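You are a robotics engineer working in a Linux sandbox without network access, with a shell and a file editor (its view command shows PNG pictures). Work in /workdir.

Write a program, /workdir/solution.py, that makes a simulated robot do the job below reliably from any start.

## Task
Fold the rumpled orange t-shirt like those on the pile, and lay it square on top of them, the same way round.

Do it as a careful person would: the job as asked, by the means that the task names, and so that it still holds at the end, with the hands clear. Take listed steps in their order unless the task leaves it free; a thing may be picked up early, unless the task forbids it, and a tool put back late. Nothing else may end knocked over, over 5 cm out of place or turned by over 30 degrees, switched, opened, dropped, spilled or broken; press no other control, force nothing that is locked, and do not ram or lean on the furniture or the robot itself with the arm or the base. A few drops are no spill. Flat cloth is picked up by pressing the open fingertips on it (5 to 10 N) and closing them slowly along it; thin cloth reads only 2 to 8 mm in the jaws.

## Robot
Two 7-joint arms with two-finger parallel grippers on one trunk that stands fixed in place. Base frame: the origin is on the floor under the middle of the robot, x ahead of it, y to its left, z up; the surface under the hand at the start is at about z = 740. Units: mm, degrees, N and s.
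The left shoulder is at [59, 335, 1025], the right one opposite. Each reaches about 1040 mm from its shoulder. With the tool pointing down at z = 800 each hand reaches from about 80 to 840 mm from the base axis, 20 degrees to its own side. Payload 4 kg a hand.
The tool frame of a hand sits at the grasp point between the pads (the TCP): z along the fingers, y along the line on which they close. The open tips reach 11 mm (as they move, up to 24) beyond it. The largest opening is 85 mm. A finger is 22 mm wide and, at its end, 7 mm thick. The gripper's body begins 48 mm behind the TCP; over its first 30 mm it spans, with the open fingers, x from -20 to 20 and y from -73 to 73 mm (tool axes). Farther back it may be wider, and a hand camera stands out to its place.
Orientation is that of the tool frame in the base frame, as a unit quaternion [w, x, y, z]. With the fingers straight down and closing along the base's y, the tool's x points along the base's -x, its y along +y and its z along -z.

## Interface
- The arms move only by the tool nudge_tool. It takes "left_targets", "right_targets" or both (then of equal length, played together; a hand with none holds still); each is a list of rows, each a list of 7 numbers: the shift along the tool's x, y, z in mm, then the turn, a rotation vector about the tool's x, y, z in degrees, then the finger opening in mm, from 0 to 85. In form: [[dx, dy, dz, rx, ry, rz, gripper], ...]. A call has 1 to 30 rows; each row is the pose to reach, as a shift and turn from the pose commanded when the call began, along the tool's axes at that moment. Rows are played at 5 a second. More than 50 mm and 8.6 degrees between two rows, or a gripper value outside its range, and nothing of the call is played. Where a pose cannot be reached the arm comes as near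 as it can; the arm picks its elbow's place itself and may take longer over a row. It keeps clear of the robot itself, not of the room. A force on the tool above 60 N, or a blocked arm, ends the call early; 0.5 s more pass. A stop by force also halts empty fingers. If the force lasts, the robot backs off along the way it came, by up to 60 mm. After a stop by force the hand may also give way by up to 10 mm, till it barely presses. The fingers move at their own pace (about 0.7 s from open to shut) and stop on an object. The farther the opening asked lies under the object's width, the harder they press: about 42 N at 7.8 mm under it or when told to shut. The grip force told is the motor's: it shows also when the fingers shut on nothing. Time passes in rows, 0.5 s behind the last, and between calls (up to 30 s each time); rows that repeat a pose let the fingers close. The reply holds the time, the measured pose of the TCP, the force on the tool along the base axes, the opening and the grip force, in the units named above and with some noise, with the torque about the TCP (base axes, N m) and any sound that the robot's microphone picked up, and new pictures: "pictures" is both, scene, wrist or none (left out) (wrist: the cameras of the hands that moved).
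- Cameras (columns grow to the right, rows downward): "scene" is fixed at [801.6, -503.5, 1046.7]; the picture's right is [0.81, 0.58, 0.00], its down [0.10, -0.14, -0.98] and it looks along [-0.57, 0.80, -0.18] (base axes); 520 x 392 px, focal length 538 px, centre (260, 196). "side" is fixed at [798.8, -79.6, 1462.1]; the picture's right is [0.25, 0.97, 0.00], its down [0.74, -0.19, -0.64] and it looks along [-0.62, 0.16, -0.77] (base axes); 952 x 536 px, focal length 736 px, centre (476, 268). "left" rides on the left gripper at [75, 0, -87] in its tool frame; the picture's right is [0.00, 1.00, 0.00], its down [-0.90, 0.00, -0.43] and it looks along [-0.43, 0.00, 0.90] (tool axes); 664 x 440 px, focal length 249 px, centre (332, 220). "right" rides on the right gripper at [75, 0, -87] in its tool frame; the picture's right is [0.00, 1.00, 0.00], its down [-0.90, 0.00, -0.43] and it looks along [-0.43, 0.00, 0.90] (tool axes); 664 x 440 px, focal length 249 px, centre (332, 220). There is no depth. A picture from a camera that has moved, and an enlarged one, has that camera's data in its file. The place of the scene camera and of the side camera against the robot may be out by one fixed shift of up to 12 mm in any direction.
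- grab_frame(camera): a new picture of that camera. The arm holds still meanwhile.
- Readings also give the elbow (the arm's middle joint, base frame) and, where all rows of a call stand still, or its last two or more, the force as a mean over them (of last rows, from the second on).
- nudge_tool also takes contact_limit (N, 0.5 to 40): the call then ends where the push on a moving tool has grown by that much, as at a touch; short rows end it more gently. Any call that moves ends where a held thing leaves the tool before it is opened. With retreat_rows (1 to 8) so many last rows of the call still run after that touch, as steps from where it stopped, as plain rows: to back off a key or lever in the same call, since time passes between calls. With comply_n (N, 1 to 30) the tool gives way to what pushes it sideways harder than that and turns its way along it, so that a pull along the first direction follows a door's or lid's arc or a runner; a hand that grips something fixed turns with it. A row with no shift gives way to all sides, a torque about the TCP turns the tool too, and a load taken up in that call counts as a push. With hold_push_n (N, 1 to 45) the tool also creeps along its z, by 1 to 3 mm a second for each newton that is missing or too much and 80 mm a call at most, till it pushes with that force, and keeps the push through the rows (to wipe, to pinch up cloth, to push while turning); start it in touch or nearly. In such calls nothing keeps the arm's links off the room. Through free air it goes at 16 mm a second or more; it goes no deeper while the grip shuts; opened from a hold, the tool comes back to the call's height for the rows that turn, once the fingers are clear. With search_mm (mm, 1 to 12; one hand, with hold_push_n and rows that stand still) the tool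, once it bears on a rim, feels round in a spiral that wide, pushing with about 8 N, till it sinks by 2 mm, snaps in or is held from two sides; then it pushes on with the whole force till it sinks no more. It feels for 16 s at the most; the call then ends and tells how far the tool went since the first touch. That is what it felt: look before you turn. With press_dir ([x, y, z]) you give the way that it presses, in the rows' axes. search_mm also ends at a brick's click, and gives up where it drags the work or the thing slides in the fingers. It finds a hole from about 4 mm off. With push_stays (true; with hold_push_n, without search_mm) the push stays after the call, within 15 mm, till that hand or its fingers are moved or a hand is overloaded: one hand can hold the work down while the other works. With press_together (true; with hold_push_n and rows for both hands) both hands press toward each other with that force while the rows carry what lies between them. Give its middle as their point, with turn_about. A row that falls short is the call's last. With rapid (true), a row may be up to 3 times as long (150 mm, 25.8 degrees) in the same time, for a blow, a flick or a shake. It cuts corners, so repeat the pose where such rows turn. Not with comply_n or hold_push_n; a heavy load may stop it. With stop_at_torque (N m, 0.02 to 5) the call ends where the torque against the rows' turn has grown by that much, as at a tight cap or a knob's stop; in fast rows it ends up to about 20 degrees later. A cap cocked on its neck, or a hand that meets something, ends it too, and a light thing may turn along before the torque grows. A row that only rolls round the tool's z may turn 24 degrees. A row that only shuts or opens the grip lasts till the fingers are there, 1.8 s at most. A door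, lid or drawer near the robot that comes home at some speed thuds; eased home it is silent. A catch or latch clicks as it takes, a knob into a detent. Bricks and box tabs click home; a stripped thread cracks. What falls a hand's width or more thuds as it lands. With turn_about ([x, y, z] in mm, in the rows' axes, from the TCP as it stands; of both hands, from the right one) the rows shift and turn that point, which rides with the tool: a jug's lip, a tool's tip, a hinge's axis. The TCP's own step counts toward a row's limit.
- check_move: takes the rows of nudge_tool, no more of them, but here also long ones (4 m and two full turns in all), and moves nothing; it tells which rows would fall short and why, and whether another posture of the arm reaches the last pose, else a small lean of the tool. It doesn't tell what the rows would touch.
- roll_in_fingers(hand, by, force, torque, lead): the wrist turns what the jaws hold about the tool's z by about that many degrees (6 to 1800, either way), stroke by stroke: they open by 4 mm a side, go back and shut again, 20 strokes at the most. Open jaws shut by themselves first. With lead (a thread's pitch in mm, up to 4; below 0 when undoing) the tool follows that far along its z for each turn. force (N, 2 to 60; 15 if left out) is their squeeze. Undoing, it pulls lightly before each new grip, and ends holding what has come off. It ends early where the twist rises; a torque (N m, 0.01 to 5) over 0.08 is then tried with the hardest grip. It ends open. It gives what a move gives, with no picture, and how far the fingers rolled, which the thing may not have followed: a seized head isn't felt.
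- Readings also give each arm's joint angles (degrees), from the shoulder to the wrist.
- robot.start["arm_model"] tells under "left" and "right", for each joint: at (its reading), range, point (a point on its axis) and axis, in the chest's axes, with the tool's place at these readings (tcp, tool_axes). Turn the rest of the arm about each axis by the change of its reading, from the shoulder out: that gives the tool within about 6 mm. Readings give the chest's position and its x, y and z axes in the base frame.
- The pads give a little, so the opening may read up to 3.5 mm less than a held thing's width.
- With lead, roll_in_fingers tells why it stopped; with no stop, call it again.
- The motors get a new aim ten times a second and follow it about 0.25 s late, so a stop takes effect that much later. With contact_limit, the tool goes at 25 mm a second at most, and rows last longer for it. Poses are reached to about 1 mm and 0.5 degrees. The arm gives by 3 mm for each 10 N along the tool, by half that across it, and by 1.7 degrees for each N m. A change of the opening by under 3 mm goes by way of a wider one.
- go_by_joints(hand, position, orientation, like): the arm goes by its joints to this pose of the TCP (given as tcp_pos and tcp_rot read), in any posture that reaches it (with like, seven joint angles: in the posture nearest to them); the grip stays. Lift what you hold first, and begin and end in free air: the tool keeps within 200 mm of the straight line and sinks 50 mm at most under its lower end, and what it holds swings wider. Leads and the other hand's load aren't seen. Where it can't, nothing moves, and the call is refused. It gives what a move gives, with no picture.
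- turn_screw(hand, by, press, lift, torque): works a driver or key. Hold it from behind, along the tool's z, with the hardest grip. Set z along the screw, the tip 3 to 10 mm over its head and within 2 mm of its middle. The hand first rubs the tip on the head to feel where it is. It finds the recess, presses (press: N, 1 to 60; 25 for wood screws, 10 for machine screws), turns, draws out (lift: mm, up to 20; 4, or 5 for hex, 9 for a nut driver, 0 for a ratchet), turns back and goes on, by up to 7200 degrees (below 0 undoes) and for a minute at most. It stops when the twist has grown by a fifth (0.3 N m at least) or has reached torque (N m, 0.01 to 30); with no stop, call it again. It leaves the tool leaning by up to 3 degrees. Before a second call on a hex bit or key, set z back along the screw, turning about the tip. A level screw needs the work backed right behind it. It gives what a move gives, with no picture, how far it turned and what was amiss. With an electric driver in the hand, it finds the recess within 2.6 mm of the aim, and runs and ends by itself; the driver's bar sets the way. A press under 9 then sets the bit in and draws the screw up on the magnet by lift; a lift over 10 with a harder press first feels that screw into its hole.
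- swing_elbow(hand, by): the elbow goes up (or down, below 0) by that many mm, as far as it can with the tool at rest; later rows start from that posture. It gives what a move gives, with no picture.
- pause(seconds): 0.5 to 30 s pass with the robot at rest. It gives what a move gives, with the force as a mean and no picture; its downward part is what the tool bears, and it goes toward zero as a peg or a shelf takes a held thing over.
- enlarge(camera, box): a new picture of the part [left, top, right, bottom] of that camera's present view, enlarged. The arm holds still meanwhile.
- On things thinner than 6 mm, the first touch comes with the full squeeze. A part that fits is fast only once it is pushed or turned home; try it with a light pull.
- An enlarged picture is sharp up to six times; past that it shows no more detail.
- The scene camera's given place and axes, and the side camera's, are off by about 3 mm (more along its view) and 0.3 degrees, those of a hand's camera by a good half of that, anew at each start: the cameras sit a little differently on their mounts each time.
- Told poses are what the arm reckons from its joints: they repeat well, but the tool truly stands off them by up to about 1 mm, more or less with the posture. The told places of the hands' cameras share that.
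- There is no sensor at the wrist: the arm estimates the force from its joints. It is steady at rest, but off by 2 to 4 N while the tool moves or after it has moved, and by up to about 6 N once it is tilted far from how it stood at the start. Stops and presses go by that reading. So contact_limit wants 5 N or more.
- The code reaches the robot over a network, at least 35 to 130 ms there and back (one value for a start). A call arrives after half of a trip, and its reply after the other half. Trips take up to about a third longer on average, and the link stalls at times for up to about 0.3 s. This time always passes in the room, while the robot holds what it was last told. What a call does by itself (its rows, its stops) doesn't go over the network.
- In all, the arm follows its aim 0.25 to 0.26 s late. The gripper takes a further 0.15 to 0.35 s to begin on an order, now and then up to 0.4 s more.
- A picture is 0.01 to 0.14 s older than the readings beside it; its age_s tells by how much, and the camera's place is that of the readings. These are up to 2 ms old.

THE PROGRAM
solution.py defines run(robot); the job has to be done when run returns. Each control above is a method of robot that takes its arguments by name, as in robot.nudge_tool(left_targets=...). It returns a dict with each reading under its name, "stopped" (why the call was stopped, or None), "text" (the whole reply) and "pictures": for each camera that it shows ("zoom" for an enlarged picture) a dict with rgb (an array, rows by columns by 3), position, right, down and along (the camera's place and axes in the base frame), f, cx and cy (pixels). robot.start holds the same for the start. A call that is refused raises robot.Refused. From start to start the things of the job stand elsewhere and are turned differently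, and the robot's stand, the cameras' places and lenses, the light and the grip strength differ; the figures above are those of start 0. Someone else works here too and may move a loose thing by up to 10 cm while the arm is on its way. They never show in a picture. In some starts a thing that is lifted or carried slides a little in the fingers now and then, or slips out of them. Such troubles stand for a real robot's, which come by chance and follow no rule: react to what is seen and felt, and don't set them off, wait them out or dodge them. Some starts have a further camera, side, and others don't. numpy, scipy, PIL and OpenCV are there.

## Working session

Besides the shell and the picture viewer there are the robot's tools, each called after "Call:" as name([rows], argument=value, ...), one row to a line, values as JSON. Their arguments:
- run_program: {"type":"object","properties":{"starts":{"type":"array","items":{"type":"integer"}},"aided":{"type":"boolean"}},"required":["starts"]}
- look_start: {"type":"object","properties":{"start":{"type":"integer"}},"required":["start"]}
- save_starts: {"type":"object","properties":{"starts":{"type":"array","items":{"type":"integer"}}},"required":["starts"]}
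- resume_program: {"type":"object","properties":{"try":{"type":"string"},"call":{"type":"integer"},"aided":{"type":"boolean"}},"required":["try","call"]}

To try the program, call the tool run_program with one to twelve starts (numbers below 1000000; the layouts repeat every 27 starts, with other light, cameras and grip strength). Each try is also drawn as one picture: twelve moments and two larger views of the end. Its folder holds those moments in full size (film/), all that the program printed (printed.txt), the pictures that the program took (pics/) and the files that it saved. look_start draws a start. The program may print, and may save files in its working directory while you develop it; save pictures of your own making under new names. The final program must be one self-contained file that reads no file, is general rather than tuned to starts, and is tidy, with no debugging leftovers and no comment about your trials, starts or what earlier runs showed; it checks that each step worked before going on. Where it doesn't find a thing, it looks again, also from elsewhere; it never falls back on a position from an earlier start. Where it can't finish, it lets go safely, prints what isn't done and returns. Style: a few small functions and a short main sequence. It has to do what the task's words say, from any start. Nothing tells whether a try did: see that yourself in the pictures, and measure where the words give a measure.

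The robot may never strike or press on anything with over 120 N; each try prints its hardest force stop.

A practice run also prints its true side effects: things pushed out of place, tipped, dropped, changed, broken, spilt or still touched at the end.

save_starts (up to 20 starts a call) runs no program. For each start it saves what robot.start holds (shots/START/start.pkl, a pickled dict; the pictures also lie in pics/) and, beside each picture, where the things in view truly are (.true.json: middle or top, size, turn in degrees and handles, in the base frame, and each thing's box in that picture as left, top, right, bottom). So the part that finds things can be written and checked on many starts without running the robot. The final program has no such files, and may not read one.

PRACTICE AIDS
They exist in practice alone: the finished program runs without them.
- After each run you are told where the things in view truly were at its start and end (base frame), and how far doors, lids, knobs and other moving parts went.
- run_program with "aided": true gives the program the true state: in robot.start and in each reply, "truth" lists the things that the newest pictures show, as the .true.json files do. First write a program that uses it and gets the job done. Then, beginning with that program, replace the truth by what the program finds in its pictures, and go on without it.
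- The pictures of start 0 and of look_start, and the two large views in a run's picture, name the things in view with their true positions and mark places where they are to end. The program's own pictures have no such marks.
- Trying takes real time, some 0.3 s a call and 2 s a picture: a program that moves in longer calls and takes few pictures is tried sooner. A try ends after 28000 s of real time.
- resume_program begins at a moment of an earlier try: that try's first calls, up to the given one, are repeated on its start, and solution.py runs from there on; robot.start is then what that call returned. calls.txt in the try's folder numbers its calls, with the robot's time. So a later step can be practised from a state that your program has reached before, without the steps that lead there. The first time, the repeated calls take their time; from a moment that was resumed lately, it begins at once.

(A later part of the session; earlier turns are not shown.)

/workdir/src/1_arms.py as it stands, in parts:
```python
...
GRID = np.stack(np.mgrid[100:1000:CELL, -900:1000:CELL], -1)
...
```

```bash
        return np.corrcoef(a[seen], b[seen])[0, 1] if seen.mean() > 0.2 else -1
    return max(np.arange(TABLE + 10, TABLE + 130, 2), key=agreement)


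def near_edge(views, cloth):
    """The x of the table's near edge: the last long step in brightness before the cloth."""
    grey = np.log(np.fmax.reduce([view.sum(-1) for view in views]))[:, abs(GRID[0, :, 1]) < 350]
    steps = abs(np.ma.median(np.ma.masked_invalid(grey[6:] - grey[:-6]), axis=1)).filled(0)
    xs, first_cloth = GRID[3:-3, 0, 0], GRID[cloth][:, 0].min()
    found = xs[(steps > 0.08) & (xs < first_cloth - 15)]
    return found.max() if len(found) else first_cloth - 15


def free_lane(views, edge, cloth, pile):
    """Right and left bound of the widest stretch of table with nothing but the shirt on it."""
    contrast = np.fmax.reduce([abs(view - np.roll(view, 4, axis)).max(-1) for view in views for axis in (0, 1)])
    taken = ((contrast > 0.25) & ~morph(cloth, cv2.MORPH_DILATE, 60)) | pile.covers(GRID, 5)
    xs, ys = GRID[:, 0, 0], GRID[0, :, 1]
    free = (taken[(xs > edge + 25) & (xs < edge + 550)].sum(0) < 4) & (abs(ys) < 650)
    lanes, _ = ndimage.label(free)
    return ys[lanes == 1 + np.argmax(np.bincount(lanes)[1:])][[0, -1]]


def find_corners(shirt):
    """Places just inside the corners of the outline, each with its sharpness."""
    kernel = np.float32(disc(44)) / disc(44).sum()
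    rim = outline(shirt)
    cells = tuple(np.int32((rim - GRID[0, 0]) / CELL).T)
    sharpness = ndimage.gaussian_filter1d(0.5 - cv2.filter2D(np.float32(shirt), -1, kernel)[cells], 3, mode="wrap")
    peaks = (sharpness == ndimage.maximum_filter1d(sharpness, 31, mode="wrap")) & (sharpness > 0.03)
    return [(inside(shirt, rim[k], 18), sharpness[k]) for k in np.flatnonzero(peaks)]


def inside(shirt, corner, depth):
    points = GRID[shirt]
    return corner + depth * unit(points[distance(points, corner) < 40].mean(0) - corner)


def find_hem(shirt):
    """The end of the outline most like a hem: how well it fits, and its frame, facing the collar."""
    points, depth = GRID[::2, ::2][shirt[::2, ::2]], 170

    def fit(angle):
        frame = Frame(np.zeros(2), angle)
        ahead, left = frame.local(points).T
        start = np.percentile(ahead, 1) - 3
        left = left[ahead < start + depth]
        common = (abs(left - left.mean()) < BODY_WIDTH / 2).sum()
        both = len(left) + BODY_WIDTH * depth / (2 * CELL) ** 2 - common
        return common / both, Frame(frame.at(start, left.mean()), angle)
    return max(map(fit, range(-180, 180, 2)), key=lambda found: found[0])


def farthest(points, toward):
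    return points[np.argmax(points @ toward)]


def flat_frame(shirt, hem):
    """Frame from the neck toward the hem if the body lies flat and whole, else None."""
    rim = hem.local(outline(shirt))
    neck = [farthest(rim[abs(rim[:, 1] - 60 * side) < 60], [1, 0]) for side in (1, -1)]
    origin = hem.at(*np.mean(neck, 0))
    frame = Frame(origin, heading(hem.at(85) - origin))
    ahead, left = np.moveaxis(frame.local(GRID), -1, 0)
    shoulders = np.interp(abs(left), [0, 35, 55, 145, 262], [26, 20, 0, 47, 88])
    body = (ahead > shoulders + 14) & (ahead < BODY_LENGTH - 30) & (abs(left) < 145)
    bounds = (ahead > shoulders - 25) & (ahead < BODY_LENGTH + 20) & (abs(left) < np.where(ahead < 240, 290, 185))
    missing, stray = (body & ~shirt).sum() * CELL ** 2, (shirt & ~bounds).sum() * CELL ** 2
    note("flat?", missing, stray, neck, frame)  #dev
    whole = missing < 600 and stray < 600 and abs(distance(*neck) - 110) < 35
    return frame if whole and abs(distance(origin, hem.origin) - BODY_LENGTH) < 22 else None
E
cat > src/3_bench.py <<'E'


# ---------------------------------------------------------------- the workplace

class Bench:
    """What is known of the table: the pile, its top and the free place to work on."""

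    def __init__(self, arms):
        self.arms = arms
        self.middle = np.array([540.0, 50.0])
        self.pile = None
        self.pile_top = None

    def viewpoint(self, hand, y):
        return np.array([self.middle[0] - 70, y + 160 * SIDE[hand], TABLE + 490, 0, 14, 0, 85])

    def pictures(self, y):
        """Raise both hands over the line y and take a picture with each."""
        poses = {h: self.viewpoint(h, y) for h in HANDS}
        self.arms.move({h: [dict(z=max(TABLE + 220, self.arms.pose(h)[2])),
                            {field: poses[h][part] for field, part in FIELDS.items()}] for h in HANDS},
                       step=80, rapid=True)
        for hand in filter(self.arms.is_wound_up, HANDS):
            self.arms.unwind(hand, poses[hand])
        return [self.arms.picture(hand) for hand in HANDS]

    def survey(self):
        """Find the pile and choose where to spread the shirt."""
        for hand in HANDS:
            self.arms.unwind(hand, self.viewpoint(hand, 50 + 60 * SIDE[hand]))
        for y in (120, 300, -200):
            pictures = self.pictures(y)
            cloth, printed = cloth_and_print(pictures, TABLE + 25)
            folded = [p for p in find_packets(cloth, printed) if p.fullness > 0.85 and p.width > 150]
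            note("survey", find_packets(cloth, printed))  #dev
            if folded:
                break
        else:
            raise Setback("no pile of folded shirts was found")
        self.pile = max(folded, key=lambda packet: packet.fullness)
        self.pile_top = top_of(self.pile, pictures)
        pictures = self.pictures(0)
        views = [top_view(picture, TABLE) for picture in pictures]
        cloth = morph(cloth_and_print(pictures, TABLE)[0], cv2.MORPH_OPEN, 20)
        edge = near_edge(views, cloth)
        right, left = free_lane(views, edge, cloth, self.pile)
        spare = max(0.0, (left - right) / 2 - 330)
        self.middle = np.array([max(edge + 20, 280) + BODY_LENGTH / 2,
                                np.clip(0, (left + right) / 2 - spare, (left + right) / 2 + spare)])
        note("bench", edge, right, left, self.middle, self.pile, self.pile_top)  #dev

    def look(self, height=6):
        """Masks of the loose shirt and of its print. Follows the pile if that has been moved."""
        for y in (self.middle[1], self.pile.origin[1] - 100, self.middle[1] - 150):
            pictures = self.pictures(y)
            for packet in find_packets(*cloth_and_print(pictures, TABLE + 25)):
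                same_size = distance([packet.length, packet.width], [self.pile.length, self.pile.width]) < 20
                if same_size and packet.fullness > 0.85 and distance(packet.origin, self.pile.origin) < 130:
                    self.pile.origin, self.pile.angle = packet.origin, packet.angle
            cloth, printed = cloth_and_print(pictures, TABLE + height)
            lumps, _ = ndimage.label(morph(cloth & ~self.pile.covers(GRID, 15), cv2.MORPH_OPEN, 6))
            areas = np.bincount(lumps.ravel(), minlength=2)[1:] * CELL ** 2
            if areas.max() > 20000:
                shirt = lumps == 1 + np.argmax(areas)
                dev_look(self, pictures, shirt, printed & shirt, height)  #dev
                return shirt, printed & shirt
        raise Setback("the shirt was not found")

    def look_down_on(self, packet, z):
        """Measure a folded shirt from straight above, with its rim at height z."""
        x, y = packet.origin
        self.arms.move({h: [dict(z=max(TABLE + 220, self.arms.pose(h)[2])),
                            dict(xy=xy, z=z + 290, yaw=0, tilt=(10, 0), grip=85)]
                        for h, xy in zip(HANDS, [(x - 55, y), (450, min(y - 350, -100))])}, step=80, rapid=True)
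        picture = self.arms.picture("left")
        found = [p for p in find_packets(*cloth_and_print([picture], z)) if distance(p.origin, packet.origin) < 130]
        dev_down(picture, packet, found, z)  #dev
        if not found:
            raise Setback("a folded shirt is no longer where it was")
        return found[0]


# ---------------------------------------------------------------- handling cloth

def yaw_across(line):
    """The yaw within a quarter turn at which the fingers close along this line."""
    return heading(line) % 180 - 90


def pinch(bench, places, yaws, follow=(0, 0), tilts=None):
    """Press the open fingertips on the cloth and shut them; a hand without a place stands aside."""
    arms, ways, opening = bench.arms, {}, 36
    for hand in HANDS:
        if hand not in places:
            ways[hand] = [dict(xy=(470, bench.middle[1] + 380 * SIDE[hand]), z=TABLE + 480)]
            continue
        floor = bench.pile_top if bench.pile.covers(places[hand], 30) else TABLE
        pose = np.array([*places[hand], floor, yaws[hand], *(tilts[hand] if tilts else (0, 0)), opening])
        tilt = within_reach(hand, pose, along=direction(yaws[hand]))[4:6]
        ways[hand] = [dict(xy=places[hand] - np.radians(tilt) * up, z=floor + up + np.linalg.norm(tilt) / 6,
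                           yaw=yaws[hand], tilt=tilt, grip=opening) for up in (100, 8)]
    arms.move({h: way[:1] for h, way in ways.items()}, step=70, rapid=True)
    arms.move({h: ways[h][1:] for h in places})
    arms.move({h: [{}] * 3 + [dict(xy=arms.place(h) + np.multiply(follow, (opening - g) / 2), grip=g) for g in (18, 0)]
               for h in places}, hold_push_n=7)
    return len(arms.holding()) == len(places)


def let_go(arms, away=(0, 0)):
    """Open the shut hands and draw them off, up and to the side `away`."""
    hands = [h for h in HANDS if arms.grip[h] == 0]
    if hands:
        arms.move({h: [dict(grip=32)] for h in hands})
        arms.move({h: [dict(xy=arms.place(h) + away, z=arms.pose(h)[2] + up) for up in (35, 78)] for h in hands})


def abreast(hands, frame, width, stations):
    """Waypoints for hands held side by side, through (ahead, height) stations of a frame."""
    half = width / 2 if len(hands) == 2 else 0
    return {h: [dict(xy=frame.at(ahead, half * SIDE[h]), z=TABLE + up, yaw=frame.angle, tilt=(0, 0))
                for ahead, up in stations] for h in hands}


def stretch(arms, most):
    """Draw the hands apart till the cloth between them is taut; returns how far apart they are."""
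    left, right = (arms.place(h) for h in HANDS)
    arms.move({h: [dict(xy=(left + right + SIDE[h] * most * unit(left - right)) / 2)] for h in HANDS},
              step=10, contact_limit=5)
    if len(arms.holding()) < 2:
        raise Setback("the shirt slipped from a hand")
    return distance(*(arms.place(h) for h in HANDS))


def lift_and_lay(bench, left, right, angle, travel, hang):
    """Hang the shirt from two places, stretch it and trail it onto the table.

    The hands end up abreast at `angle`, and lay it going ahead (travel 1) or back (-1).
    """
    arms = bench.arms
    start, width = wrapped(heading(left - right) - 90), distance(left, right)
    dev_mark(left, right)  #dev
    if not pinch(bench, dict(left=left, right=right), dict(left=start, right=start)):
        let_go(arms)
        return None
    ways = {h: [] for h in HANDS}
    for share, up in ((0, 80), (0.3, 220), (0.55, 330), (0.8, 430), (1, hang + 20)):
        frame = Frame((left + right) / 2 * (1 - share) + bench.middle * share, start + (angle - start) * share)
        for hand, way in abreast(HANDS, frame, width - 25, [(0, up)]).items():
            ways[hand] += way
    arms.move(ways)
    width = stretch(arms, 600) - 6
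    note("width", width)  #dev
    end = BODY_LENGTH / 2 - 12
    stations = [(end - 500, hang), (end - 430, 0.83 * hang), (end - 110, 70 + 0.3 * (hang - 470)), (end, 25)]
    arms.move(abreast(HANDS, frame, width, [(travel * ahead, up) for ahead, up in stations]))
    held = [arms.place(h) for h in HANDS]
    let_go(arms)
    return held


def put_down(bench):
    """After a setback: trail whatever is still held onto the free table, and let go."""
    arms = bench.arms
    for _ in range(3):
        try:
            hands = arms.holding()
            height = max([arms.pose(h)[2] - TABLE for h in hands], default=0)
            if height > 45:
                ways = {h: [dict(z=max(arms.pose(h)[2], TABLE + 200)),
                            dict(xy=(470, bench.middle[1] + 380 * SIDE[h]), z=TABLE + 480, yaw=0, tilt=(0, 0))]
                        for h in HANDS}
                width = distance(*(arms.place(h) for h in HANDS)) - 10
                stations = [(0, max(height, 300)), (230, 540), (-220, 30)]
                arms.move({**{h: way for h, way in ways.items() if h not in hands}, **{h: [{}] for h in hands}})
                arms.move(abreast(hands, Frame(bench.middle, 0), width, stations))
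            let_go(arms)
            return
        except Setback as setback:
            print("While putting the shirt down:", setback)
    let_go(arms)
E
cat > src/4_job.py <<'E'


# ---------------------------------------------------------------- the steps of the job

def lay_by_corners(bench, shirt, last_held, chance):
    """Open the shirt further by two sharp corners far apart; the sleeves open it best."""
    def promise(pair):
        (a, sharp_a), (b, sharp_b) = pair
        again = last_held is not None and all(distance(last_held, p).min() < 70 for p in (a, b))
        return (400 * (sharp_a + sharp_b) - abs(distance(a, b) - SLEEVE_SPAN + 30) - 300 * again
                - 1000 * (distance(a, b) < 190) + chance.normal(0, 10))
    pairs = list(combinations(find_corners(shirt), 2))
    if not pairs:
        raise Setback("the shirt shows no corners")
    right, left = sorted((place for place, _ in max(pairs, key=promise)), key=lambda place: place[1])
    return lift_and_lay(bench, left, right, angle=0, travel=-1, hang=520)


def lay_by_hem(bench, shirt, hem, face_up):
    """Lay the shirt face down, collar first, by its hem; a half turn is made in two goes."""
    rim = outline(shirt)
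    rim = rim[hem.local(rim)[:, 0] < 100]
    corners = [inside(shirt, farthest(rim, direction(hem.angle + turn)), 19) for turn in (-135, 135)]
    left, right = corners[::-1] if face_up else corners
    if abs(wrapped(heading(left - right) - 90)) < 108:
        return lift_and_lay(bench, left, right, angle=0, travel=1, hang=470)
    return lift_and_lay(bench, right, left, angle=-90 * np.sign(bench.middle[1] or 1), travel=1, hang=470)


def spread_out(bench, chance):
    """Lift and lay the shirt till it lies flat, face down, its collar toward the robot."""
    held, hem_tries = None, 0
    for _ in range(DEV_LAYS):
        shirt, printed = bench.look()
        fit, hem = find_hem(shirt)
        flat = flat_frame(shirt, hem) if fit > 0.87 else None
        whole = hem.local(GRID[shirt])[:, 0].max() > 0.9 * BODY_LENGTH
        face_up = printed.sum() * CELL ** 2 > 500 if whole else abs(hem.angle) < 90
        note("hem", fit, hem, "area", shirt.sum() * 4, "print", printed.sum() * 4, whole, face_up)  #dev
        if flat and not face_up and abs(flat.angle) < 15:
            return flat, shirt
        hem_tries = 0 if flat else hem_tries
        try:
            if fit > 0.87 and hem_tries < (2 if whole else 1):
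                hem_tries += 1
                held = lay_by_hem(bench, shirt, hem, face_up)
            else:
                hem_tries = 0
                held = lay_by_corners(bench, shirt, held, chance)
        except Setback as setback:
            print("While spreading the shirt:", setback)
            held = None
            put_down(bench)
    raise Setback("the shirt would not lie flat")


def fold_over(arms, toward, radii, rise, landing, lean):
    """Swing each holding hand in an arc of its radius over a crease, and let go."""
    ways = {}
    for hand, radius in radii.items():
        start = arms.pose(hand)
        ways[hand] = [dict(xy=start[:2] + toward * radius * (1 - np.cos(np.pi * t)),
                           z=TABLE + 6 + (landing - 6) * t + rise * radius * np.sin(np.pi * t),
                           tilt=start[4:6] - toward * lean * t) for t in np.linspace(0, 1, 9)[1:]]
    arms.move(ways, step=30)
    let_go(arms, away=25 * toward)


def side_edge(shirt, frame, ahead, side):
    """How far the cloth reaches to one side of the frame's first axis, at a station on it."""
    points = frame.local(GRID[shirt])
    return np.max(side * points[abs(points[:, 0] - ahead) < 4, 1], initial=0)


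def fold_sides(bench, frame, shirt):
    """Fold each side onto the back, first at the hem and then at the sleeve."""
    half = 103
    for hand in ("right", "left"):
        side = SIDE[hand]
        inward = -side * frame.axes[1]
        for ahead in (BODY_LENGTH - 45, 115):
            for _ in range(3):
                edge = side_edge(shirt, frame, ahead, side)
                if edge < half + 22:
                    break
                dev_mark(frame.at(ahead, side * (edge - 10)))  #dev
                if pinch(bench, {hand: frame.at(ahead, side * (edge - 10))}, {hand: frame.angle}, follow=inward):
                    radius = side * frame.local(bench.arms.place(hand))[1] - half
                    fold_over(bench.arms, inward, {hand: radius}, rise=0.85, landing=22, lean=30)
                let_go(bench.arms)
                shirt, _ = bench.look()
                note("edges", hand, [side_edge(shirt, frame, a, side) for a in range(50, 460, 50)])  #dev
    return shirt


def fold_in_half(bench, frame, shirt):
    """Carry the shoulders over onto the hem."""
    points = frame.local(GRID[shirt])
    lanes = {h: points[abs(points[:, 1] - 72 * SIDE[h]) < 4, 0] for h in HANDS}
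    length = np.mean([lane.max() for lane in lanes.values()])
    places = {h: frame.at(lanes[h].min() + 14, 72 * SIDE[h]) for h in HANDS}
    dev_mark(*places.values())  #dev
    if not pinch(bench, places, {h: frame.angle + 90 * SIDE[h] for h in HANDS},
                 tilts={h: -8 * SIDE[h] * frame.axes[1] for h in HANDS}):
        raise Setback("the shoulders were not caught")
    radii = {h: length / 2 - frame.local(bench.arms.place(h))[0] for h in HANDS}
    fold_over(bench.arms, frame.axes[0], radii, rise=0.8, landing=28, lean=15)
    packet = fit_packet(*bench.look(height=15))
    return bench.look_down_on(packet, TABLE + 12)


def by_the_sides(packet, stations):
    """Waypoints at both sides of a packet, from (ahead, half spacing, z, inward lean, grip)."""
    return {h: [dict(xy=packet.at(ahead, half * SIDE[h]), z=z, yaw=packet.angle,
                     tilt=-SIDE[h] * lean * packet.axes[1], grip=grip) for ahead, half, z, lean, grip in stations]
            for h in HANDS}


def stack(bench, packet):
    """Slide a finger under each side of the packet by its fold, hang it and trail it onto the pile."""
    arms, top = bench.arms, bench.pile_top
    pile = bench.look_down_on(bench.pile, top - 10)
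    hold, half = 30 - packet.length / 2, packet.width / 2
    arms.move(by_the_sides(packet, [(hold, half + 40, TABLE + 250, 30, 60), (hold, half - 19, TABLE + 110, 42, 60),
                                    (hold, half - 19, TABLE + 25, 42, 60)]))
    arms.move(by_the_sides(packet, [(hold, half - 19, TABLE + 17, 42, 60)] * 2
                           + [(hold, half - 47, TABLE + 17, 42, 60)]), step=8)
    arms.move(by_the_sides(packet, [(hold, half - 37, TABLE + 16, 42, grip) for grip in (30, 0)]))
    if len(arms.holding(least=5)) < 2:
        raise Setback("the folded shirt was not caught")
    half -= 28
    arms.move(by_the_sides(packet, [(hold + 8, half, TABLE + 60, 50, 0), (hold + 48, half, top + 250, 55, 0)]), step=30)
    arms.move(by_the_sides(pile, [(hold + ahead, half, top + up, 55, 0)
                                  for ahead, up in ((195, 250), (195, 180))]), step=30)
    arms.move(by_the_sides(pile, [(hold + ahead, half, top + up, 55, 0)
                                  for ahead, up in ((135, 134), (45, 49), (0, 19))]), step=20)
    arms.move({h: [dict(grip=30)] for h in HANDS})
    arms.move(by_the_sides(pile, [(hold, half + 55, top + 34, 55, 30), (hold, half + 70, top + 120, 50, 30)]), step=20)
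    result = bench.look_down_on(pile, top + 10)
    note("result", pile, packet, result, pile.local(result.origin))  #dev


def run(robot):
    bench = Bench(Arms(robot))
    chance = np.random.default_rng(0)
    bench.survey()
    try:
        frame, shirt = spread_out(bench, chance)
        shirt = fold_sides(bench, frame, shirt)
        packet = fold_in_half(bench, frame, shirt)
        stack(bench, packet)
    except Setback as setback:
        print("Setback:", setback)
        put_down(bench)
E
cat > src/9_dev.py <<'E'


import time, pickle, builtins, re
DEV = dict(t0=time.time(), k=0, im=None, truth=None, time=0, calls=0)
DEV_LAYS = 8
np.set_printoptions(precision=1, suppress=True, linewidth=200, legacy='1.25')
def note(*a):
    s = re.sub(r'(\d{2,}\.\d|\d\.\d{3})\d+', r'\1', ' '.join(map(str, a))).replace('array', '')
    with open('log.txt', 'a') as f: builtins.print(f"[{DEV['time']:.0f}|{time.time()-DEV['t0']:.0f}|{DEV['calls']}]", s, file=f)
def print(*a): note('PRINT', *a); builtins.print(*[str(x)[:100] for x in a])
def dev_call(arms, tool, args):
    l = arms.reading; DEV['time'] = l['time']; DEV['calls'] += 1
    extra = [x for x in l['text'].split('\n') if not x.startswith(('left_', 'right_', 'time', 'chest', 'left joints', 'right joints'))]
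    note(' .', tool[:5], [k for k in args if k in ('hold_push_n', 'contact_limit', 'rapid')] or '', extra or '', *[
        f"\n      {h[0]}: {arms.pose(h).round().astype(int)} F{l[h+'_wrist_force']} w{l[h+'_gripper_width']} g{l[h+'_gripper_force']} q{[round(q) for q in l[h+'_joint angles']]}" for h in HANDS])
def dev_picture(self, hand):
    r = self.robot.grab_frame(camera=hand); DEV['calls'] += 1
    for t in r.get('truth') or []:
        if t['name'] == 'orange t-shirt': DEV['truth'] = t
    return r['pictures'][hand]
Arms.picture = dev_picture
def dev_px(p): return int((DEV['y1'] - p[1]) / 2), int((DEV['x1'] - p[0]) / 2)
def dev_look(bench, pictures, shirt, printed, height):
    DEV['k'] += 1; DEV['x1'], DEV['y1'] = bench.middle + [340, 380]
    G = np.stack(np.mgrid[0:660:2, 0:760:2], -1); G = np.array([DEV['x1'], DEV['y1']]) - G
    a, b = (colours_at(p, G, TABLE + height) for p in pictures)
    im = np.ascontiguousarray(np.nan_to_num(np.where(np.isnan(a), b, a)).clip(0, 255).astype('u1')[..., ::-1])
    im = cv2.convertScaleAbs(im, alpha=140 / max(1, np.median(im[..., 1])))
    T = DEV['truth']
    if T:
        for c, col in zip(T['own_corners'] + [T['neck']], [(255, 0, 0), (255, 200, 0), (0, 160, 0), (0, 255, 0), (255, 0, 255)]): cv2.circle(im, dev_px(c), 4, col, -1)
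    cv2.putText(im, f"{DEV['k']} t{DEV['time']:.0f} c{DEV['calls']}", (4, 322), 0, .7, (0, 0, 0), 2)
    DEV['im'] = im; cv2.imwrite(f"o{DEV['k']:02d}.png", im)
    pickle.dump(dict(shirt=np.packbits(shirt), printed=np.packbits(printed), truth=T, middle=bench.middle, calls=DEV['calls']), open(f"o{DEV['k']:02d}.pkl", 'wb'))
    note('LOOK', DEV['k'], T and {k: T[k] for k in ('lies_open', 'top_z')})
def dev_mark(*pts):
    for p, col in zip(pts, [(0, 255, 255), (0, 0, 255)]): cv2.drawMarker(DEV['im'], dev_px(p), col, cv2.MARKER_CROSS, 16, 2)
    cv2.imwrite(f"o{DEV['k']:02d}.png", DEV['im'])
def dev_down(picture, packet, found, z):
    DEV['k'] += 1; o = packet.origin + [165, 190]
    im = np.ascontiguousarray(np.nan_to_num(colours_at(picture, o - np.stack(np.mgrid[0:330, 0:380], -1), z)).clip(0, 255).astype('u1')[..., ::-1])
    im = cv2.convertScaleAbs(im, alpha=140 / max(1, np.percentile(im[..., 1], 75)))
    for p, col in [(packet, (255, 0, 0))] + [(f, (0, 255, 0)) for f in found]:
        cv2.polylines(im, [np.int32([(o - p.at(a * p.length / 2, b * p.width / 2))[::-1] for a, b in ((1, 1), (1, -1), (-1, -1), (-1, 1))])], True, col, 1)
    cv2.putText(im, f"{DEV['k']} t{DEV['time']:.0f} c{DEV['calls']}", (4, 322), 0, .7, (0, 0, 0), 2)
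    cv2.imwrite(f"o{DEV['k']:02d}.png", im); note('DOWN', DEV['k'], found, DEV['truth'] and {k: v for k, v in DEV['truth'].items() if k not in ('name', 'box')})
E
cat > build.sh <<'E'
cd /workdir; cat src/[1-4]_*.py src/9_dev.py $1 > solution.py; python3 -c "import ast;ast.parse(open('solution.py').read())" && wc -l solution.py
E
sh build.sh
cat > dev/t1.py <<'E'
import sys,glob,json,os,time; os.chdir('/workdir/v'); sys.path[:0]=['/workdir','/workdir/dev']
from solution import *; from ortho import load
import builtins; print=builtins.print
for r in ('005','006','007','009','010'):
    fs=sorted(glob.glob(f'/workdir/runs/{r}_start22/pics/*zoom.png'))
    for a,b in zip(fs[::2],fs[1::2]):
        t=time.time(); ps=[load(a),load(b)]; c,p=cloth_and_print(ps,746)
        l,_=ndimage.label(c&(GRID[...,1]<255)); s=l==1+np.argmax(np.bincount(l.ravel())[1:])
        fit,hem=find_hem(s); print(r,a[-12:],round(fit,3),hem,(p&s).sum()*4,fit>.87 and flat_frame(s,hem),len(find_corners(s)),round(time.time()-t,2))
for s in range(27):
    st=pickle.load(open(f'/workdir/shots/{s}/start.pkl','rb')); ps=[st['pictures'][h] for h in HANDS]
    c,p=cloth_and_print(ps,765); P=find_packets(c,p); pile=max(P,key=lambda p:p.fullness); views=[top_view(q,740) for q in ps]; c=morph(c,cv2.MORPH_OPEN,20)
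    e=near_edge(views,c); print(s,[round(q.fullness,2) for q in P],pile.origin,*[round(v) for v in (pile.angle,pile.length,pile.width)],top_of(pile,ps),e,free_lane(views,e,c,pile))
E
rm -f v/log.txt; python3 dev/t1.py; cut -c1-110 v/log.txt
```

```text
731 solution.py
005 025_zoom.png 0.969 Frame(origin=array([ 651.4, -113.9]), angle=172) 60 None 7 0.23
005 032_zoom.png 0.962 Frame(origin=array([ 647.1, -111.8]), angle=172) 3388 None 9 0.19
005 046_zoom.png 0.47 Frame(origin=array([ 605.9, -144.6]), angle=-108) 52 False 7 0.16
006 048_zoom.png 0.923 Frame(origin=array([331.3, -72.9]), angle=-6) 6788 None 11 0.19
006 061_zoom.png 0.951 Frame(origin=array([ 522.6, -207.7]), angle=94) 3412 None 5 0.17
007 076_zoom.png 0.972 Frame(origin=array([681.6, -40.4]), angle=-178) 0 None 6 0.18
007 090_zoom.png 0.894 Frame(origin=array([542.9, 139.2]), angle=-102) 0 None 8 0.18
009 092_zoom.png 0.979 Frame(origin=array([771., -43.]), angle=-180) 0 Frame(origin=array([306., -56.]), angle=1.966850626684721) 9 0.19
009 095_zoom.png 0.878 Frame(origin=array([771., -22.]), angle=-180) 0 None 7 0.18
009 104_zoom.png 0.865 Frame(origin=array([770.9, -28.1]), angle=176) 0 False 7 0.17
009 114_zoom.png 0.843 Frame(origin=array([332.7,  19.2]), angle=-14) 0 False 6 0.17
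009 123_zoom.png 0.736 Frame(origin=array([545.4,  53.5]), angle=-88) 0 False 4 0.17
010 133_zoom.png 0.737 Frame(origin=array([545.1,  52.5]), angle=-88) 0 False 4 0.16
010 136_zoom.png 0.656 Frame(origin=array([668.5,  55.7]), angle=-92) 4240 False 4 0.15
010 146_zoom.png 0.523 Frame(origin=array([770.5, -47.6]), angle=178) 5128 False 8 0.18
0 [0.91, 0.67] [468.2 379.6] -15 234 212 776.0 242.0 [-420.  240.]
1 [0.91, 0.74] [424.  303.7] -17 234 212 750.0 285.0 [-400.  164.]
2 [0.9, 0.7] [503.4 454.5] -23 228 209 768.0 290.0 [-328.  308.]
3 [0.7, 0.73] [578.2 582.7] -13 138 131 750.0 244.0 [-100.  498.]
4 [0.81, 0.71, 0.8] [572.7 412.2] -17 227 205 750.0 340.0 [-422.  276.]
5 [0.93, 0.76, 0.72, 0.62] [418. 321.] -2 158 212 750.0 325.0 [-424.  206.]
6 [0.64, 0.87] [668.4 404. ] -7 235 218 780.0 342.0 [-160.  276.]
7 [0.91, 0.69] [461. 481.] -1 232 216 772.0 290.0 [-372.  128.]
8 [0.84, 0.66] [523.1 205.3] 28 218 211 750.0 292.0 [-548.   56.]
9 [0.87, 0.67] [490.6 445.9] 6 230 213 750.0 294.0 [-372.  322.]
10 [0.72, 0.82] [564.8 440. ] -5 224 230 750.0 340.0 [-422.   20.]
11 [0.71, 0.9] [402. 513.] 3 202 213 750.0 287.0 [-298.  396.]
12 [0.77, 0.7] [515.8 333.8] -27 120 200 750.0 338.0 [-426.  212.]
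13 [0.91, 0.68] [396. 430.] -2 230 210 760.0 244.0 [-394.   28.]
14 [0.9, 0.68] [504.8  66.1] -5 231 210 776.0 292.0 [-648.  -54.]
15 [0.89] [557.5 107. ] 25 236 212 772.0 344.0 [-624. -118.]
16 [0.91, 0.69] [476.4 338.8] -27 233 211 750.0 327.0 [-400.  188.]
17 [0.9, 0.65] [557.3 297.2] 3 231 209 778.0 292.0 [-474.  180.]
18 [0.91, 0.69] [438.7 500.5] -3 233 209 750.0 305.0 [-322.  384.]
19 [0.9, 0.71, 0.73] [533.  225.9] 9 230 208 778.0 344.0 [-520.   98.]
20 [0.86, 0.69] [484.4 353.3] 2 229 212 750.0 355.0 [-474.  238.]
21 [0.88, 0.67] [535.  395.1] -15 232 211 780.0 389.0 [-372.  258.]
22 [0.78, 0.67] [454.6 378. ] -17 200 210 774.0 299.0 [-372.  244.]
23 [0.81, 0.7] [561.3 452. ] 12 191 209 750.0 326.0 [-344.  260.]
24 [0.69, 0.81] [570.3 440.1] 18 228 208 750.0 366.0 [-274.  300.]
25 [0.75, 0.68] [546.5 450.4] -7 185 218 750.0 340.0 [-424.  -68.]
26 [0.68, 0.77] [547. 448.] 5 132 130 750.0 294.0 [-276.   70.]
[0|0|0] flat? 36360.0 7020.0 [([308.2,   1. ]), ([ 317.6, -108.8])] Frame(origin=([349., -17.]), angle=-21.2)
[0|0|0] flat? 37772.0 384.0 [([305.9,   0.8]), ([ 315.6, -111. ])] Frame(origin=([347., -14.]), angle=-21.7)
[0|1|0] flat? 8840.0 0.0 [([409.5,  90.2]), ([418.4, -13.4])] Frame(origin=([747., -78.]), angle=-179.3)
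[0|1|0] flat? 36256.0 3092.0 [([301.1,  95.9]), ([331.9, -94.7])] Frame(origin=([500., 108.]), angle=-85.8)
[0|1|0] flat? 19184.0 0.0 [([375.9,  58.5]), ([374.1, -49.5])] Frame(origin=([307., -58.]), angle=2.895)
[0|1|0] flat? 31232.0 1924.0 [([301.4,   1.8]), ([412.5, -68.6])] Frame(origin=([ 436., -203.]), angle=70.9)
[0|1|0] flat? 0.0 0.0 [([465.,  67.]), ([465., -41.])] Frame(origin=([306., -56.]), angle=1.966)
[0|2|0] flat? 9536.0 0.0 [([465.,  88.]), ([465., -20.])] Frame(origin=([306., -56.]), angle=5.106)
```

```bash
cd /workdir && python3 - <<'E'
import re
p='src/2_see.py'; s=open(p).read()
s=s.replace("grey = np.log(np.fmax.reduce([view.sum(-1) for view in views]))[:, abs(GRID[0, :, 1]) < 350]","grey = np.log(np.hstack([view.sum(-1)[:, abs(GRID[0, :, 1]) < 300] for view in views]))")
open(p,'w').write(s)
E
sh build.sh
```

```text
731 solution.py
```

Call:
run_program(starts=[0,1,3,4,6,11,15,24], aided=true)

```text
start 0: the program ran to its end; ended at 253 s after 99 calls; force stops 0; side effects: none; picture: runs/014_start0/film.png
truly, at the start (base frame, mm): orange t-shirt middle [485.0, -40.0, 764.0], its own corners (two of the hem, then the upper outer ends) [[416.0, -38.0, 741.0], [442.0, -39.0, 742.0], [509.0, -91.0, 741.0], [432.0, 81.0, 741.0]], the middle of its top edge [540.0, 0.0, 742.0], 21% lying open; folded orange t-shirt middle [468.0, 375.0, 771.0], turned -104.0 degrees; folded orange t-shirt middle [478.0, 373.0, 750.0], turned -106.0 degrees
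truly, at the end (base frame, mm): orange t-shirt middle [290.0, -42.0, 755.0], its own corners (two of the hem, then the upper outer ends) [[342.0, -170.0, 742.0], [342.0, -234.0, 742.0], [392.0, -11.0, 741.0], [233.0, 103.0, 741.0]], the middle of its top edge [268.0, 153.0, 742.0], 31% lying open; green plug middle [521.0, -441.0, 746.0], turned -90.0 degrees; folded orange t-shirt middle [468.0, 375.0, 771.0], turned -104.0 degrees; folded orange t-shirt middle [478.0, 373.0, 750.0], turned -106.0 degrees
While spreading the shirt: the shirt slipped from a hand
While putting the shirt down: a move was stopped: stopped in row 8 (left hand): the held thing left the tool; the commanded pose i
Setback: the shirt would not lie flat

start 1: the program crashed; ended at 64 s after 22 calls; force stops 0; side effects: none; picture: runs/014_start1/film.png
truly, at the start (base frame, mm): orange t-shirt middle [441.0, 24.0, 764.0], its own corners (two of the hem, then the upper outer ends) [[372.0, 33.0, 741.0], [398.0, 28.0, 742.0], [460.0, -30.0, 741.0], [400.0, 150.0, 741.0]], the middle of its top edge [499.0, 58.0, 742.0], 21% lying open; folded orange t-shirt middle [424.0, 302.0, 771.0], turned -105.0 degrees; folded orange t-shirt middle [434.0, 301.0, 750.0], turned -108.0 degrees; green plug middle [471.0, -441.0, 746.0], turned -90.0 degrees
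truly, at the end (base frame, mm): orange t-shirt middle [394.0, -115.0, 752.0], its own corners (two of the hem, then the upper outer ends) [[428.0, -322.0, 742.0], [420.0, -337.0, 743.0], [544.0, -55.0, 750.0], [338.0, -51.0, 746.0]], the middle of its top edge [348.0, 81.0, 746.0], 58% lying open
Traceback (most recent call last):
  File "solution.py", line 679, in run
    frame, shirt = spread_out(bench, chance)
                   ~~~~~~~~~~^^^^^^^^^^^^^^^
  File "solution.py", line 565, in spread_out
    shirt, printed = bench.look()
                     ~~~~~~~~~~^^
  File "solution.py", line 407, in look
    for packet in find_packets(*cloth_and_print(pictures, TABLE + 25)):
                  ~~~~~~~~~~~~^^^^^^^^^^^^^^^^^^^^^^^^^^^^^^^^^^^^^^^^
  File "solution.py", line 271, in find_packets
    return [fit_packet(lumps == k, printed) for k in range(1, count + 1)]
            ~~~~~~~~~~^^^^^^^^^^^^^^^^^^^^^
  File "solution.py", line 259, in fit_packet
    edges.append(sign * np.percentile(sign * edge[:, axis], 65))
                        ~~~~~~~~~~~~~^^^^^^^^^^^^^^^^^^^^^^^^^^
IndexError: index -1 is out of bounds for axis 0 with size 0

start 3: the program ran to its end; ended at 254 s after 97 calls; force stops 0; side effects: none; picture: runs/014_start3/film.png
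truly, at the start (base frame, mm): orange t-shirt middle [444.0, 299.0, 764.0], its own corners (two of the hem, then the upper outer ends) [[379.0, 273.0, 741.0], [404.0, 282.0, 742.0], [486.0, 261.0, 741.0], [346.0, 388.0, 741.0]], the middle of its top edge [478.0, 357.0, 742.0], 20% lying open; green plug middle [521.0, -141.0, 746.0], turned -90.0 degrees; folded orange t-shirt middle [541.0, 629.0, 771.0], turned -103.0 degrees; folded orange t-shirt middle [551.0, 626.0, 750.0], turned -106.0 degrees
truly, at the end (base frame, mm): orange t-shirt middle [353.0, 212.0, 749.0], its own corners (two of the hem, then the upper outer ends) [[298.0, -93.0, 743.0], [377.0, 185.0, 760.0], [474.0, 434.0, 745.0], [500.0, 203.0, 752.0]], the middle of its top edge [312.0, 402.0, 749.0], 41% lying open; green plug middle [523.0, -160.0, 746.0], turned -53.0 degrees; folded orange t-shirt middle [541.0, 629.0, 771.0], turned -103.0 degrees; folded orange t-shirt middle [551.0, 626.0, 750.0], turned -106.0 degrees
While spreading the shirt: the shirt slipped from a hand
Setback: the shirt would not lie flat

start 4: the program ran to its end; ended at 262 s after 99 calls; force stops 0; side effects: none; picture: runs/014_start4/film.png
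truly, at the start (base frame, mm): orange t-shirt middle [557.0, -25.0, 764.0], its own corners (two of the hem, then the upper outer ends) [[489.0, -37.0, 741.0], [514.0, -33.0, 742.0], [591.0, -71.0, 741.0], [481.0, 83.0, 741.0]], the middle of its top edge [603.0, 25.0, 742.0], 21% lying open; folded orange t-shirt middle [576.0, 413.0, 771.0], turned -105.0 degrees; folded orange t-shirt middle [586.0, 413.0, 750.0], turned -108.0 degrees; green plug middle [621.0, -441.0, 746.0], turned -90.0 degrees
truly, at the end (base frame, mm): orange t-shirt middle [423.0, -50.0, 753.0], its own corners (two of the hem, then the upper outer ends) [[332.0, 97.0, 742.0], [376.0, 57.0, 742.0], [323.0, -178.0, 744.0], [604.0, -44.0, 742.0]], the middle of its top edge [435.0, -260.0, 761.0], 44% lying open; green plug middle [621.0, -441.0, 746.0], turned -90.0 degrees; folded orange t-shirt middle [576.0, 413.0, 771.0], turned -105.0 degrees; folded orange t-shirt middle [586.0, 413.0, 750.0], turned -108.0 degrees
While spreading the shirt: a move was stopped: stopped in row 3 (left hand): the held thing left the tool; the commanded pose i
While spreading the shirt: a move was stopped: stopped in row 5 (left hand): the held thing left the tool; the commanded pose i
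Setback: the shirt would not lie flat

start 6: the program ran to its end; ended at 218 s after 101 calls; force stops 0; side effects: none; picture: runs/014_start6/film.png
truly, at the start (base frame, mm): orange t-shirt middle [603.0, -45.0, 764.0], its own corners (two of the hem, then the upper outer ends) [[534.0, -43.0, 741.0], [560.0, -44.0, 742.0], [627.0, -97.0, 741.0], [551.0, 76.0, 741.0]], the middle of its top edge [658.0, -6.0, 742.0], 21% lying open; folded orange t-shirt middle [666.0, 405.0, 771.0], turned -96.0 degrees; folded orange t-shirt middle [675.0, 402.0, 750.0], turned -99.0 degrees
truly, at the end (base frame, mm): orange t-shirt middle [661.0, 416.0, 791.0], its own corners (two of the hem, then the upper outer ends) [[784.0, 507.0, 763.0], [740.0, 282.0, 742.0], [637.0, 348.0, 786.0], [627.0, 534.0, 765.0]], the middle of its top edge [777.0, 400.0, 786.0], 34% lying open; folded orange t-shirt middle [657.0, 405.0, 771.0], turned -97.0 degrees; folded orange t-shirt middle [667.0, 402.0, 750.0], turned -100.0 degrees; sensor carton middle [640.0, 628.0, 750.0], turned -76.0 degrees; brown mailer right inner wall middle [500.0, 651.0, 741.0], turned to 0.0 degrees (shut 90.0, open 0.0)
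truly, parts that move: brown mailer right inner wall turns from 90 (shut) to 0 (open) degrees: 0 at the start, 0 to 0 on the way, 0 at the end; brown mailer right wall top turns from 90 (shut) to 0 (open) degrees: 0 at the start, 0 to 0 on the way, 0 at the end; brown mailer right lid wing turns from 90 (shut) to 0 (open) degrees: 0 at the start, 0 to 0 on the way, 0 at the end; brown mailer right back ear turns from 90 (shut) to 0 (open) degrees: 0 at the start, 0 to 0 on the way, 0 at the end; brown mailer tuck flap turns from 90 (shut) to 0 (open) degrees: -0 at the start, -0 to -0 on the way, -0 at the end; brown mailer right outer wall turns from 90 (shut) to 0 (open) degrees: -0 at the start, -0 to -0 on the way, -0 at the end; brown mailer lid turns from 90 (shut) to 0 (open) degrees: -0 at the start, -0 to -0 on the way, -0 at the end; brown mailer back wall turns from 90 (shut) to 0 (open) degrees: -0 at the start, -0 to -0 on the way, -0 at the end

start 11: the program ran to its end; ended at 248 s after 96 calls; force stops 0; side effects: none; picture: runs/014_start11/film.png
truly, at the start (base frame, mm): orange t-shirt middle [362.0, 130.0, 764.0], its own corners (two of the hem, then the upper outer ends) [[295.0, 148.0, 741.0], [320.0, 140.0, 742.0], [374.0, 75.0, 741.0], [338.0, 260.0, 741.0]], the middle of its top edge [424.0, 157.0, 742.0], 21% lying open; green plug middle [471.0, -341.0, 746.0], turned -90.0 degrees; folded orange t-shirt middle [388.0, 510.0, 771.0], turned -85.0 degrees; folded orange t-shirt middle [401.0, 518.0, 750.0], turned -88.0 degrees
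truly, at the end (base frame, mm): orange t-shirt middle [370.0, 39.0, 746.0], its own corners (two of the hem, then the upper outer ends) [[260.0, -208.0, 759.0], [497.0, 4.0, 756.0], [302.0, 315.0, 758.0], [554.0, -109.0, 743.0]], the middle of its top edge [482.0, 167.0, 742.0], 57% lying open; green plug middle [471.0, -341.0, 746.0], turned -90.0 degrees; folded orange t-shirt middle [388.0, 510.0, 771.0], turned -85.0 degrees; folded orange t-shirt middle [401.0, 518.0, 750.0], turned -88.0 degrees
Setback: the shirt would not lie flat

start 15: the program ran to its end; ended at 92 s after 34 calls; force stops 0; side effects: none; picture: runs/014_start15/film.png
truly, at the start (base frame, mm): orange t-shirt middle [607.0, -165.0, 764.0], its own corners (two of the hem, then the upper outer ends) [[548.0, -201.0, 741.0], [570.0, -189.0, 742.0], [655.0, -196.0, 741.0], [497.0, -92.0, 741.0]], the middle of its top edge [631.0, -102.0, 742.0], 20% lying open; folded orange t-shirt middle [559.0, 105.0, 771.0], turned -63.0 degrees; folded orange t-shirt middle [566.0, 113.0, 750.0], turned -66.0 degrees
truly, at the end (base frame, mm): orange t-shirt middle [509.0, -343.0, 754.0], its own corners (two of the hem, then the upper outer ends) [[625.0, -492.0, 748.0], [575.0, -434.0, 784.0], [636.0, -265.0, 745.0], [474.0, -289.0, 750.0]], the middle of its top edge [412.0, -183.0, 742.0], 42% lying open; green plug middle [621.0, -641.0, 746.0], turned -90.0 degrees
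While spreading the shirt: an arm fell short of its aim
While putting the shirt down: an arm fell short of its aim
While putting the shirt down: an arm fell short of its aim
While putting the shirt down: an arm fell short of its aim
Setback: an arm fell short of its aim

start 24: the program ran to its end; ended at 264 s after 114 calls; force stops 0; side effects: none; picture: runs/014_start24/film.png
truly, at the start (base frame, mm): orange t-shirt middle [537.0, 183.0, 764.0], its own corners (two of the hem, then the upper outer ends) [[468.0, 192.0, 741.0], [494.0, 187.0, 742.0], [555.0, 129.0, 741.0], [496.0, 308.0, 741.0]], the middle of its top edge [595.0, 217.0, 742.0], 21% lying open; green plug middle [571.0, -291.0, 746.0], turned -90.0 degrees; folded orange t-shirt middle [572.0, 443.0, 771.0], turned -75.0 degrees; folded orange t-shirt middle [582.0, 456.0, 750.0], turned -77.0 degrees
truly, at the end (base frame, mm): orange t-shirt middle [571.0, 442.0, 793.0], its own corners (two of the hem, then the upper outer ends) [[653.0, 549.0, 793.0], [693.0, 396.0, 790.0], [578.0, 347.0, 797.0], [592.0, 496.0, 793.0]], the middle of its top edge [683.0, 469.0, 788.0], 30% lying open; folded orange t-shirt middle [571.0, 443.0, 771.0], turned -75.0 degrees; folded orange t-shirt middle [581.0, 456.0, 750.0], turned -77.0 degrees; green plug middle [571.0, -291.0, 746.0], turned -90.0 degrees
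truly, parts that move: brown mailer right inner wall turns from 90 (shut) to 0 (open) degrees: 0 at the start, 0 to 0 on the way, 0 at the end; brown mailer right lid wing turns from 90 (shut) to 0 (open) degrees: 0 at the start, 0 to 0 on the way, 0 at the end; brown mailer right back ear turns from 90 (shut) to 0 (open) degrees: 0 at the start, 0 to 0 on the way, 0 at the end; brown mailer right wall top turns from 90 (shut) to 0 (open) degrees: 0 at the start, 0 to 0 on the way, 0 at the end; brown mailer right outer wall turns from 90 (shut) to 0 (open) degrees: -0 at the start, -0 to -0 on the way, -0 at the end; brown mailer right front ear turns from 90 (shut) to 0 (open) degrees: -0 at the start, -0 to -0 on the way, -0 at the end; brown mailer front wall turns from 90 (shut) to 0 (open) degrees: 0 at the start, 0 to 0 on the way, 0 at the end; brown mailer back wall turns from 90 (shut) to 0 (open) degrees: -0 at the start, -0 to -0 on the way, -0 at the end
solution.py:260: RankWarning: Polyfit may be poorly conditioned
  slopes.append(np.polyfit(edge[:, 1 - axis], edge[:, axis], 1)[0] * (1 if axis else -1))
solution.py:260: RankWarning: Polyfit may be poorly conditioned
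  slopes.append(np.polyfit(edge[:, 1 - axis], edge[:, axis], 1)[0] * (1 if axis else -1))
solution.py:260: RankWarning: Polyfit may be poorly conditioned
  slopes.append(np.polyfit(edge[:, 1 - axis], edge[:, axis], 1)[0] * (1 if axis else -1))
solution.py:260: RankWarning: Polyfit may be poorly conditioned
  slopes.append(np.polyfit(edge[:, 1 - axis], edge[:, axis], 1)[0] * (1 if axis else -1))
While spreading the shirt: the shirt slipped from a hand
```

```bash
cd /workdir && cat > dev/strip.py <<'E'
import sys,glob,cv2,numpy as np
# strip.py scale cols first last runs...
sc,cols,a,b=float(sys.argv[1]),int(sys.argv[2]),int(sys.argv[3]),int(sys.argv[4])
rows=[]; flow=cols<0; cols=abs(cols); allims=[]
for pat in sys.argv[5:]:
  for R in sorted(glob.glob('/workdir/runs/'+pat),key=lambda r:(r.split('_start')[0],int(r.split('start')[1]))):
    ims=[cv2.resize(cv2.imread(f),None,fx=sc,fy=sc,interpolation=cv2.INTER_AREA) for f in sorted(glob.glob(R+'/o[0-9]*.png'))[a:b or None]]
    if not ims: continue
    cv2.putText(ims[0],R.split('start')[1],(2,14),0,.5,(0,255,255),2)
    if flow: allims+=ims; continue
    for i in range(0,len(ims),cols): rows.append(np.hstack(ims[i:i+cols]))
for i in range(0,len(allims),cols): rows.append(np.hstack(allims[i:i+cols]))
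W=max(r.shape[1] for r in rows)
cv2.imwrite('/workdir/v/a.png',np.vstack([np.pad(r,((0,2),(0,W-r.shape[1]),(0,0))) for r in rows]))
E
rm v/a.png; python3 dev/strip.py .52 8 0 8 '014_*'; grep -h bench runs/014*/log.txt | cut -c1-200; tail -qn3 runs/014*/log.txt | grep '^\[' | cut -c1-20 | tr '\n' ' '
```

```text
[22|23|8] bench 244.0 -424.0 238.0 [516. -92.] Packet(origin=([469. , 373.6]), angle=-15.6, length=233.3, width=207.3, fullness=0.903) 772.0
[22|16|8] bench 192.0 -424.0 162.0 [ 516. -131.] Packet(origin=([422.6, 302.3]), angle=-17.8, length=236.2, width=209.3, fullness=0.902) 772.0
[21|15|8] bench 194.0 -300.0 398.0 [516.  30.] Packet(origin=([391. , 515.1]), angle=2.498, length=235.3, width=211.4, fullness=0.917) 778.0
[21|18|8] bench 340.0 -598.0 -46.0 [ 596. -322.] Packet(origin=([558.4, 102.6]), angle=25.6, length=227.4, width=207.1, fullness=0.910) 774.0
[21|16|8] bench 294.0 -246.0 312.0 [550.  33.] Packet(origin=([572.3, 445.2]), angle=14.2, length=228.1, width=206.9, fullness=0.904) 772.0
[20|24|8] bench 238.0 -88.0 490.0 [516. 201.] Packet(origin=([539.8, 628.5]), angle=-14.7, length=232.3, width=212.3, fullness=0.904) 778.0
[22|17|8] bench 342.0 -424.0 276.0 [598. -54.] Packet(origin=([578.2, 414.7]), angle=-17.1, length=230.1, width=208.4, fullness=0.906) 774.0
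[21|15|8] bench 340.0 -426.0 282.0 [596. -48.] Packet(origin=([664.9, 405.6]), angle=-7.625, length=230.6, width=206.2, fullness=0.902) 766.0
[253|1379|99] PRINT  [64|301|20]  . nudge [248|1342|96] PRINT  [92|509|34] PRINT Se [264|1347|114] DOWN  [264|1347|114] resul [254|1378|97] PRINT  [262|1475|99] PRINT  [218|1183|101] DOWN  [218|1183|101] resul 
```

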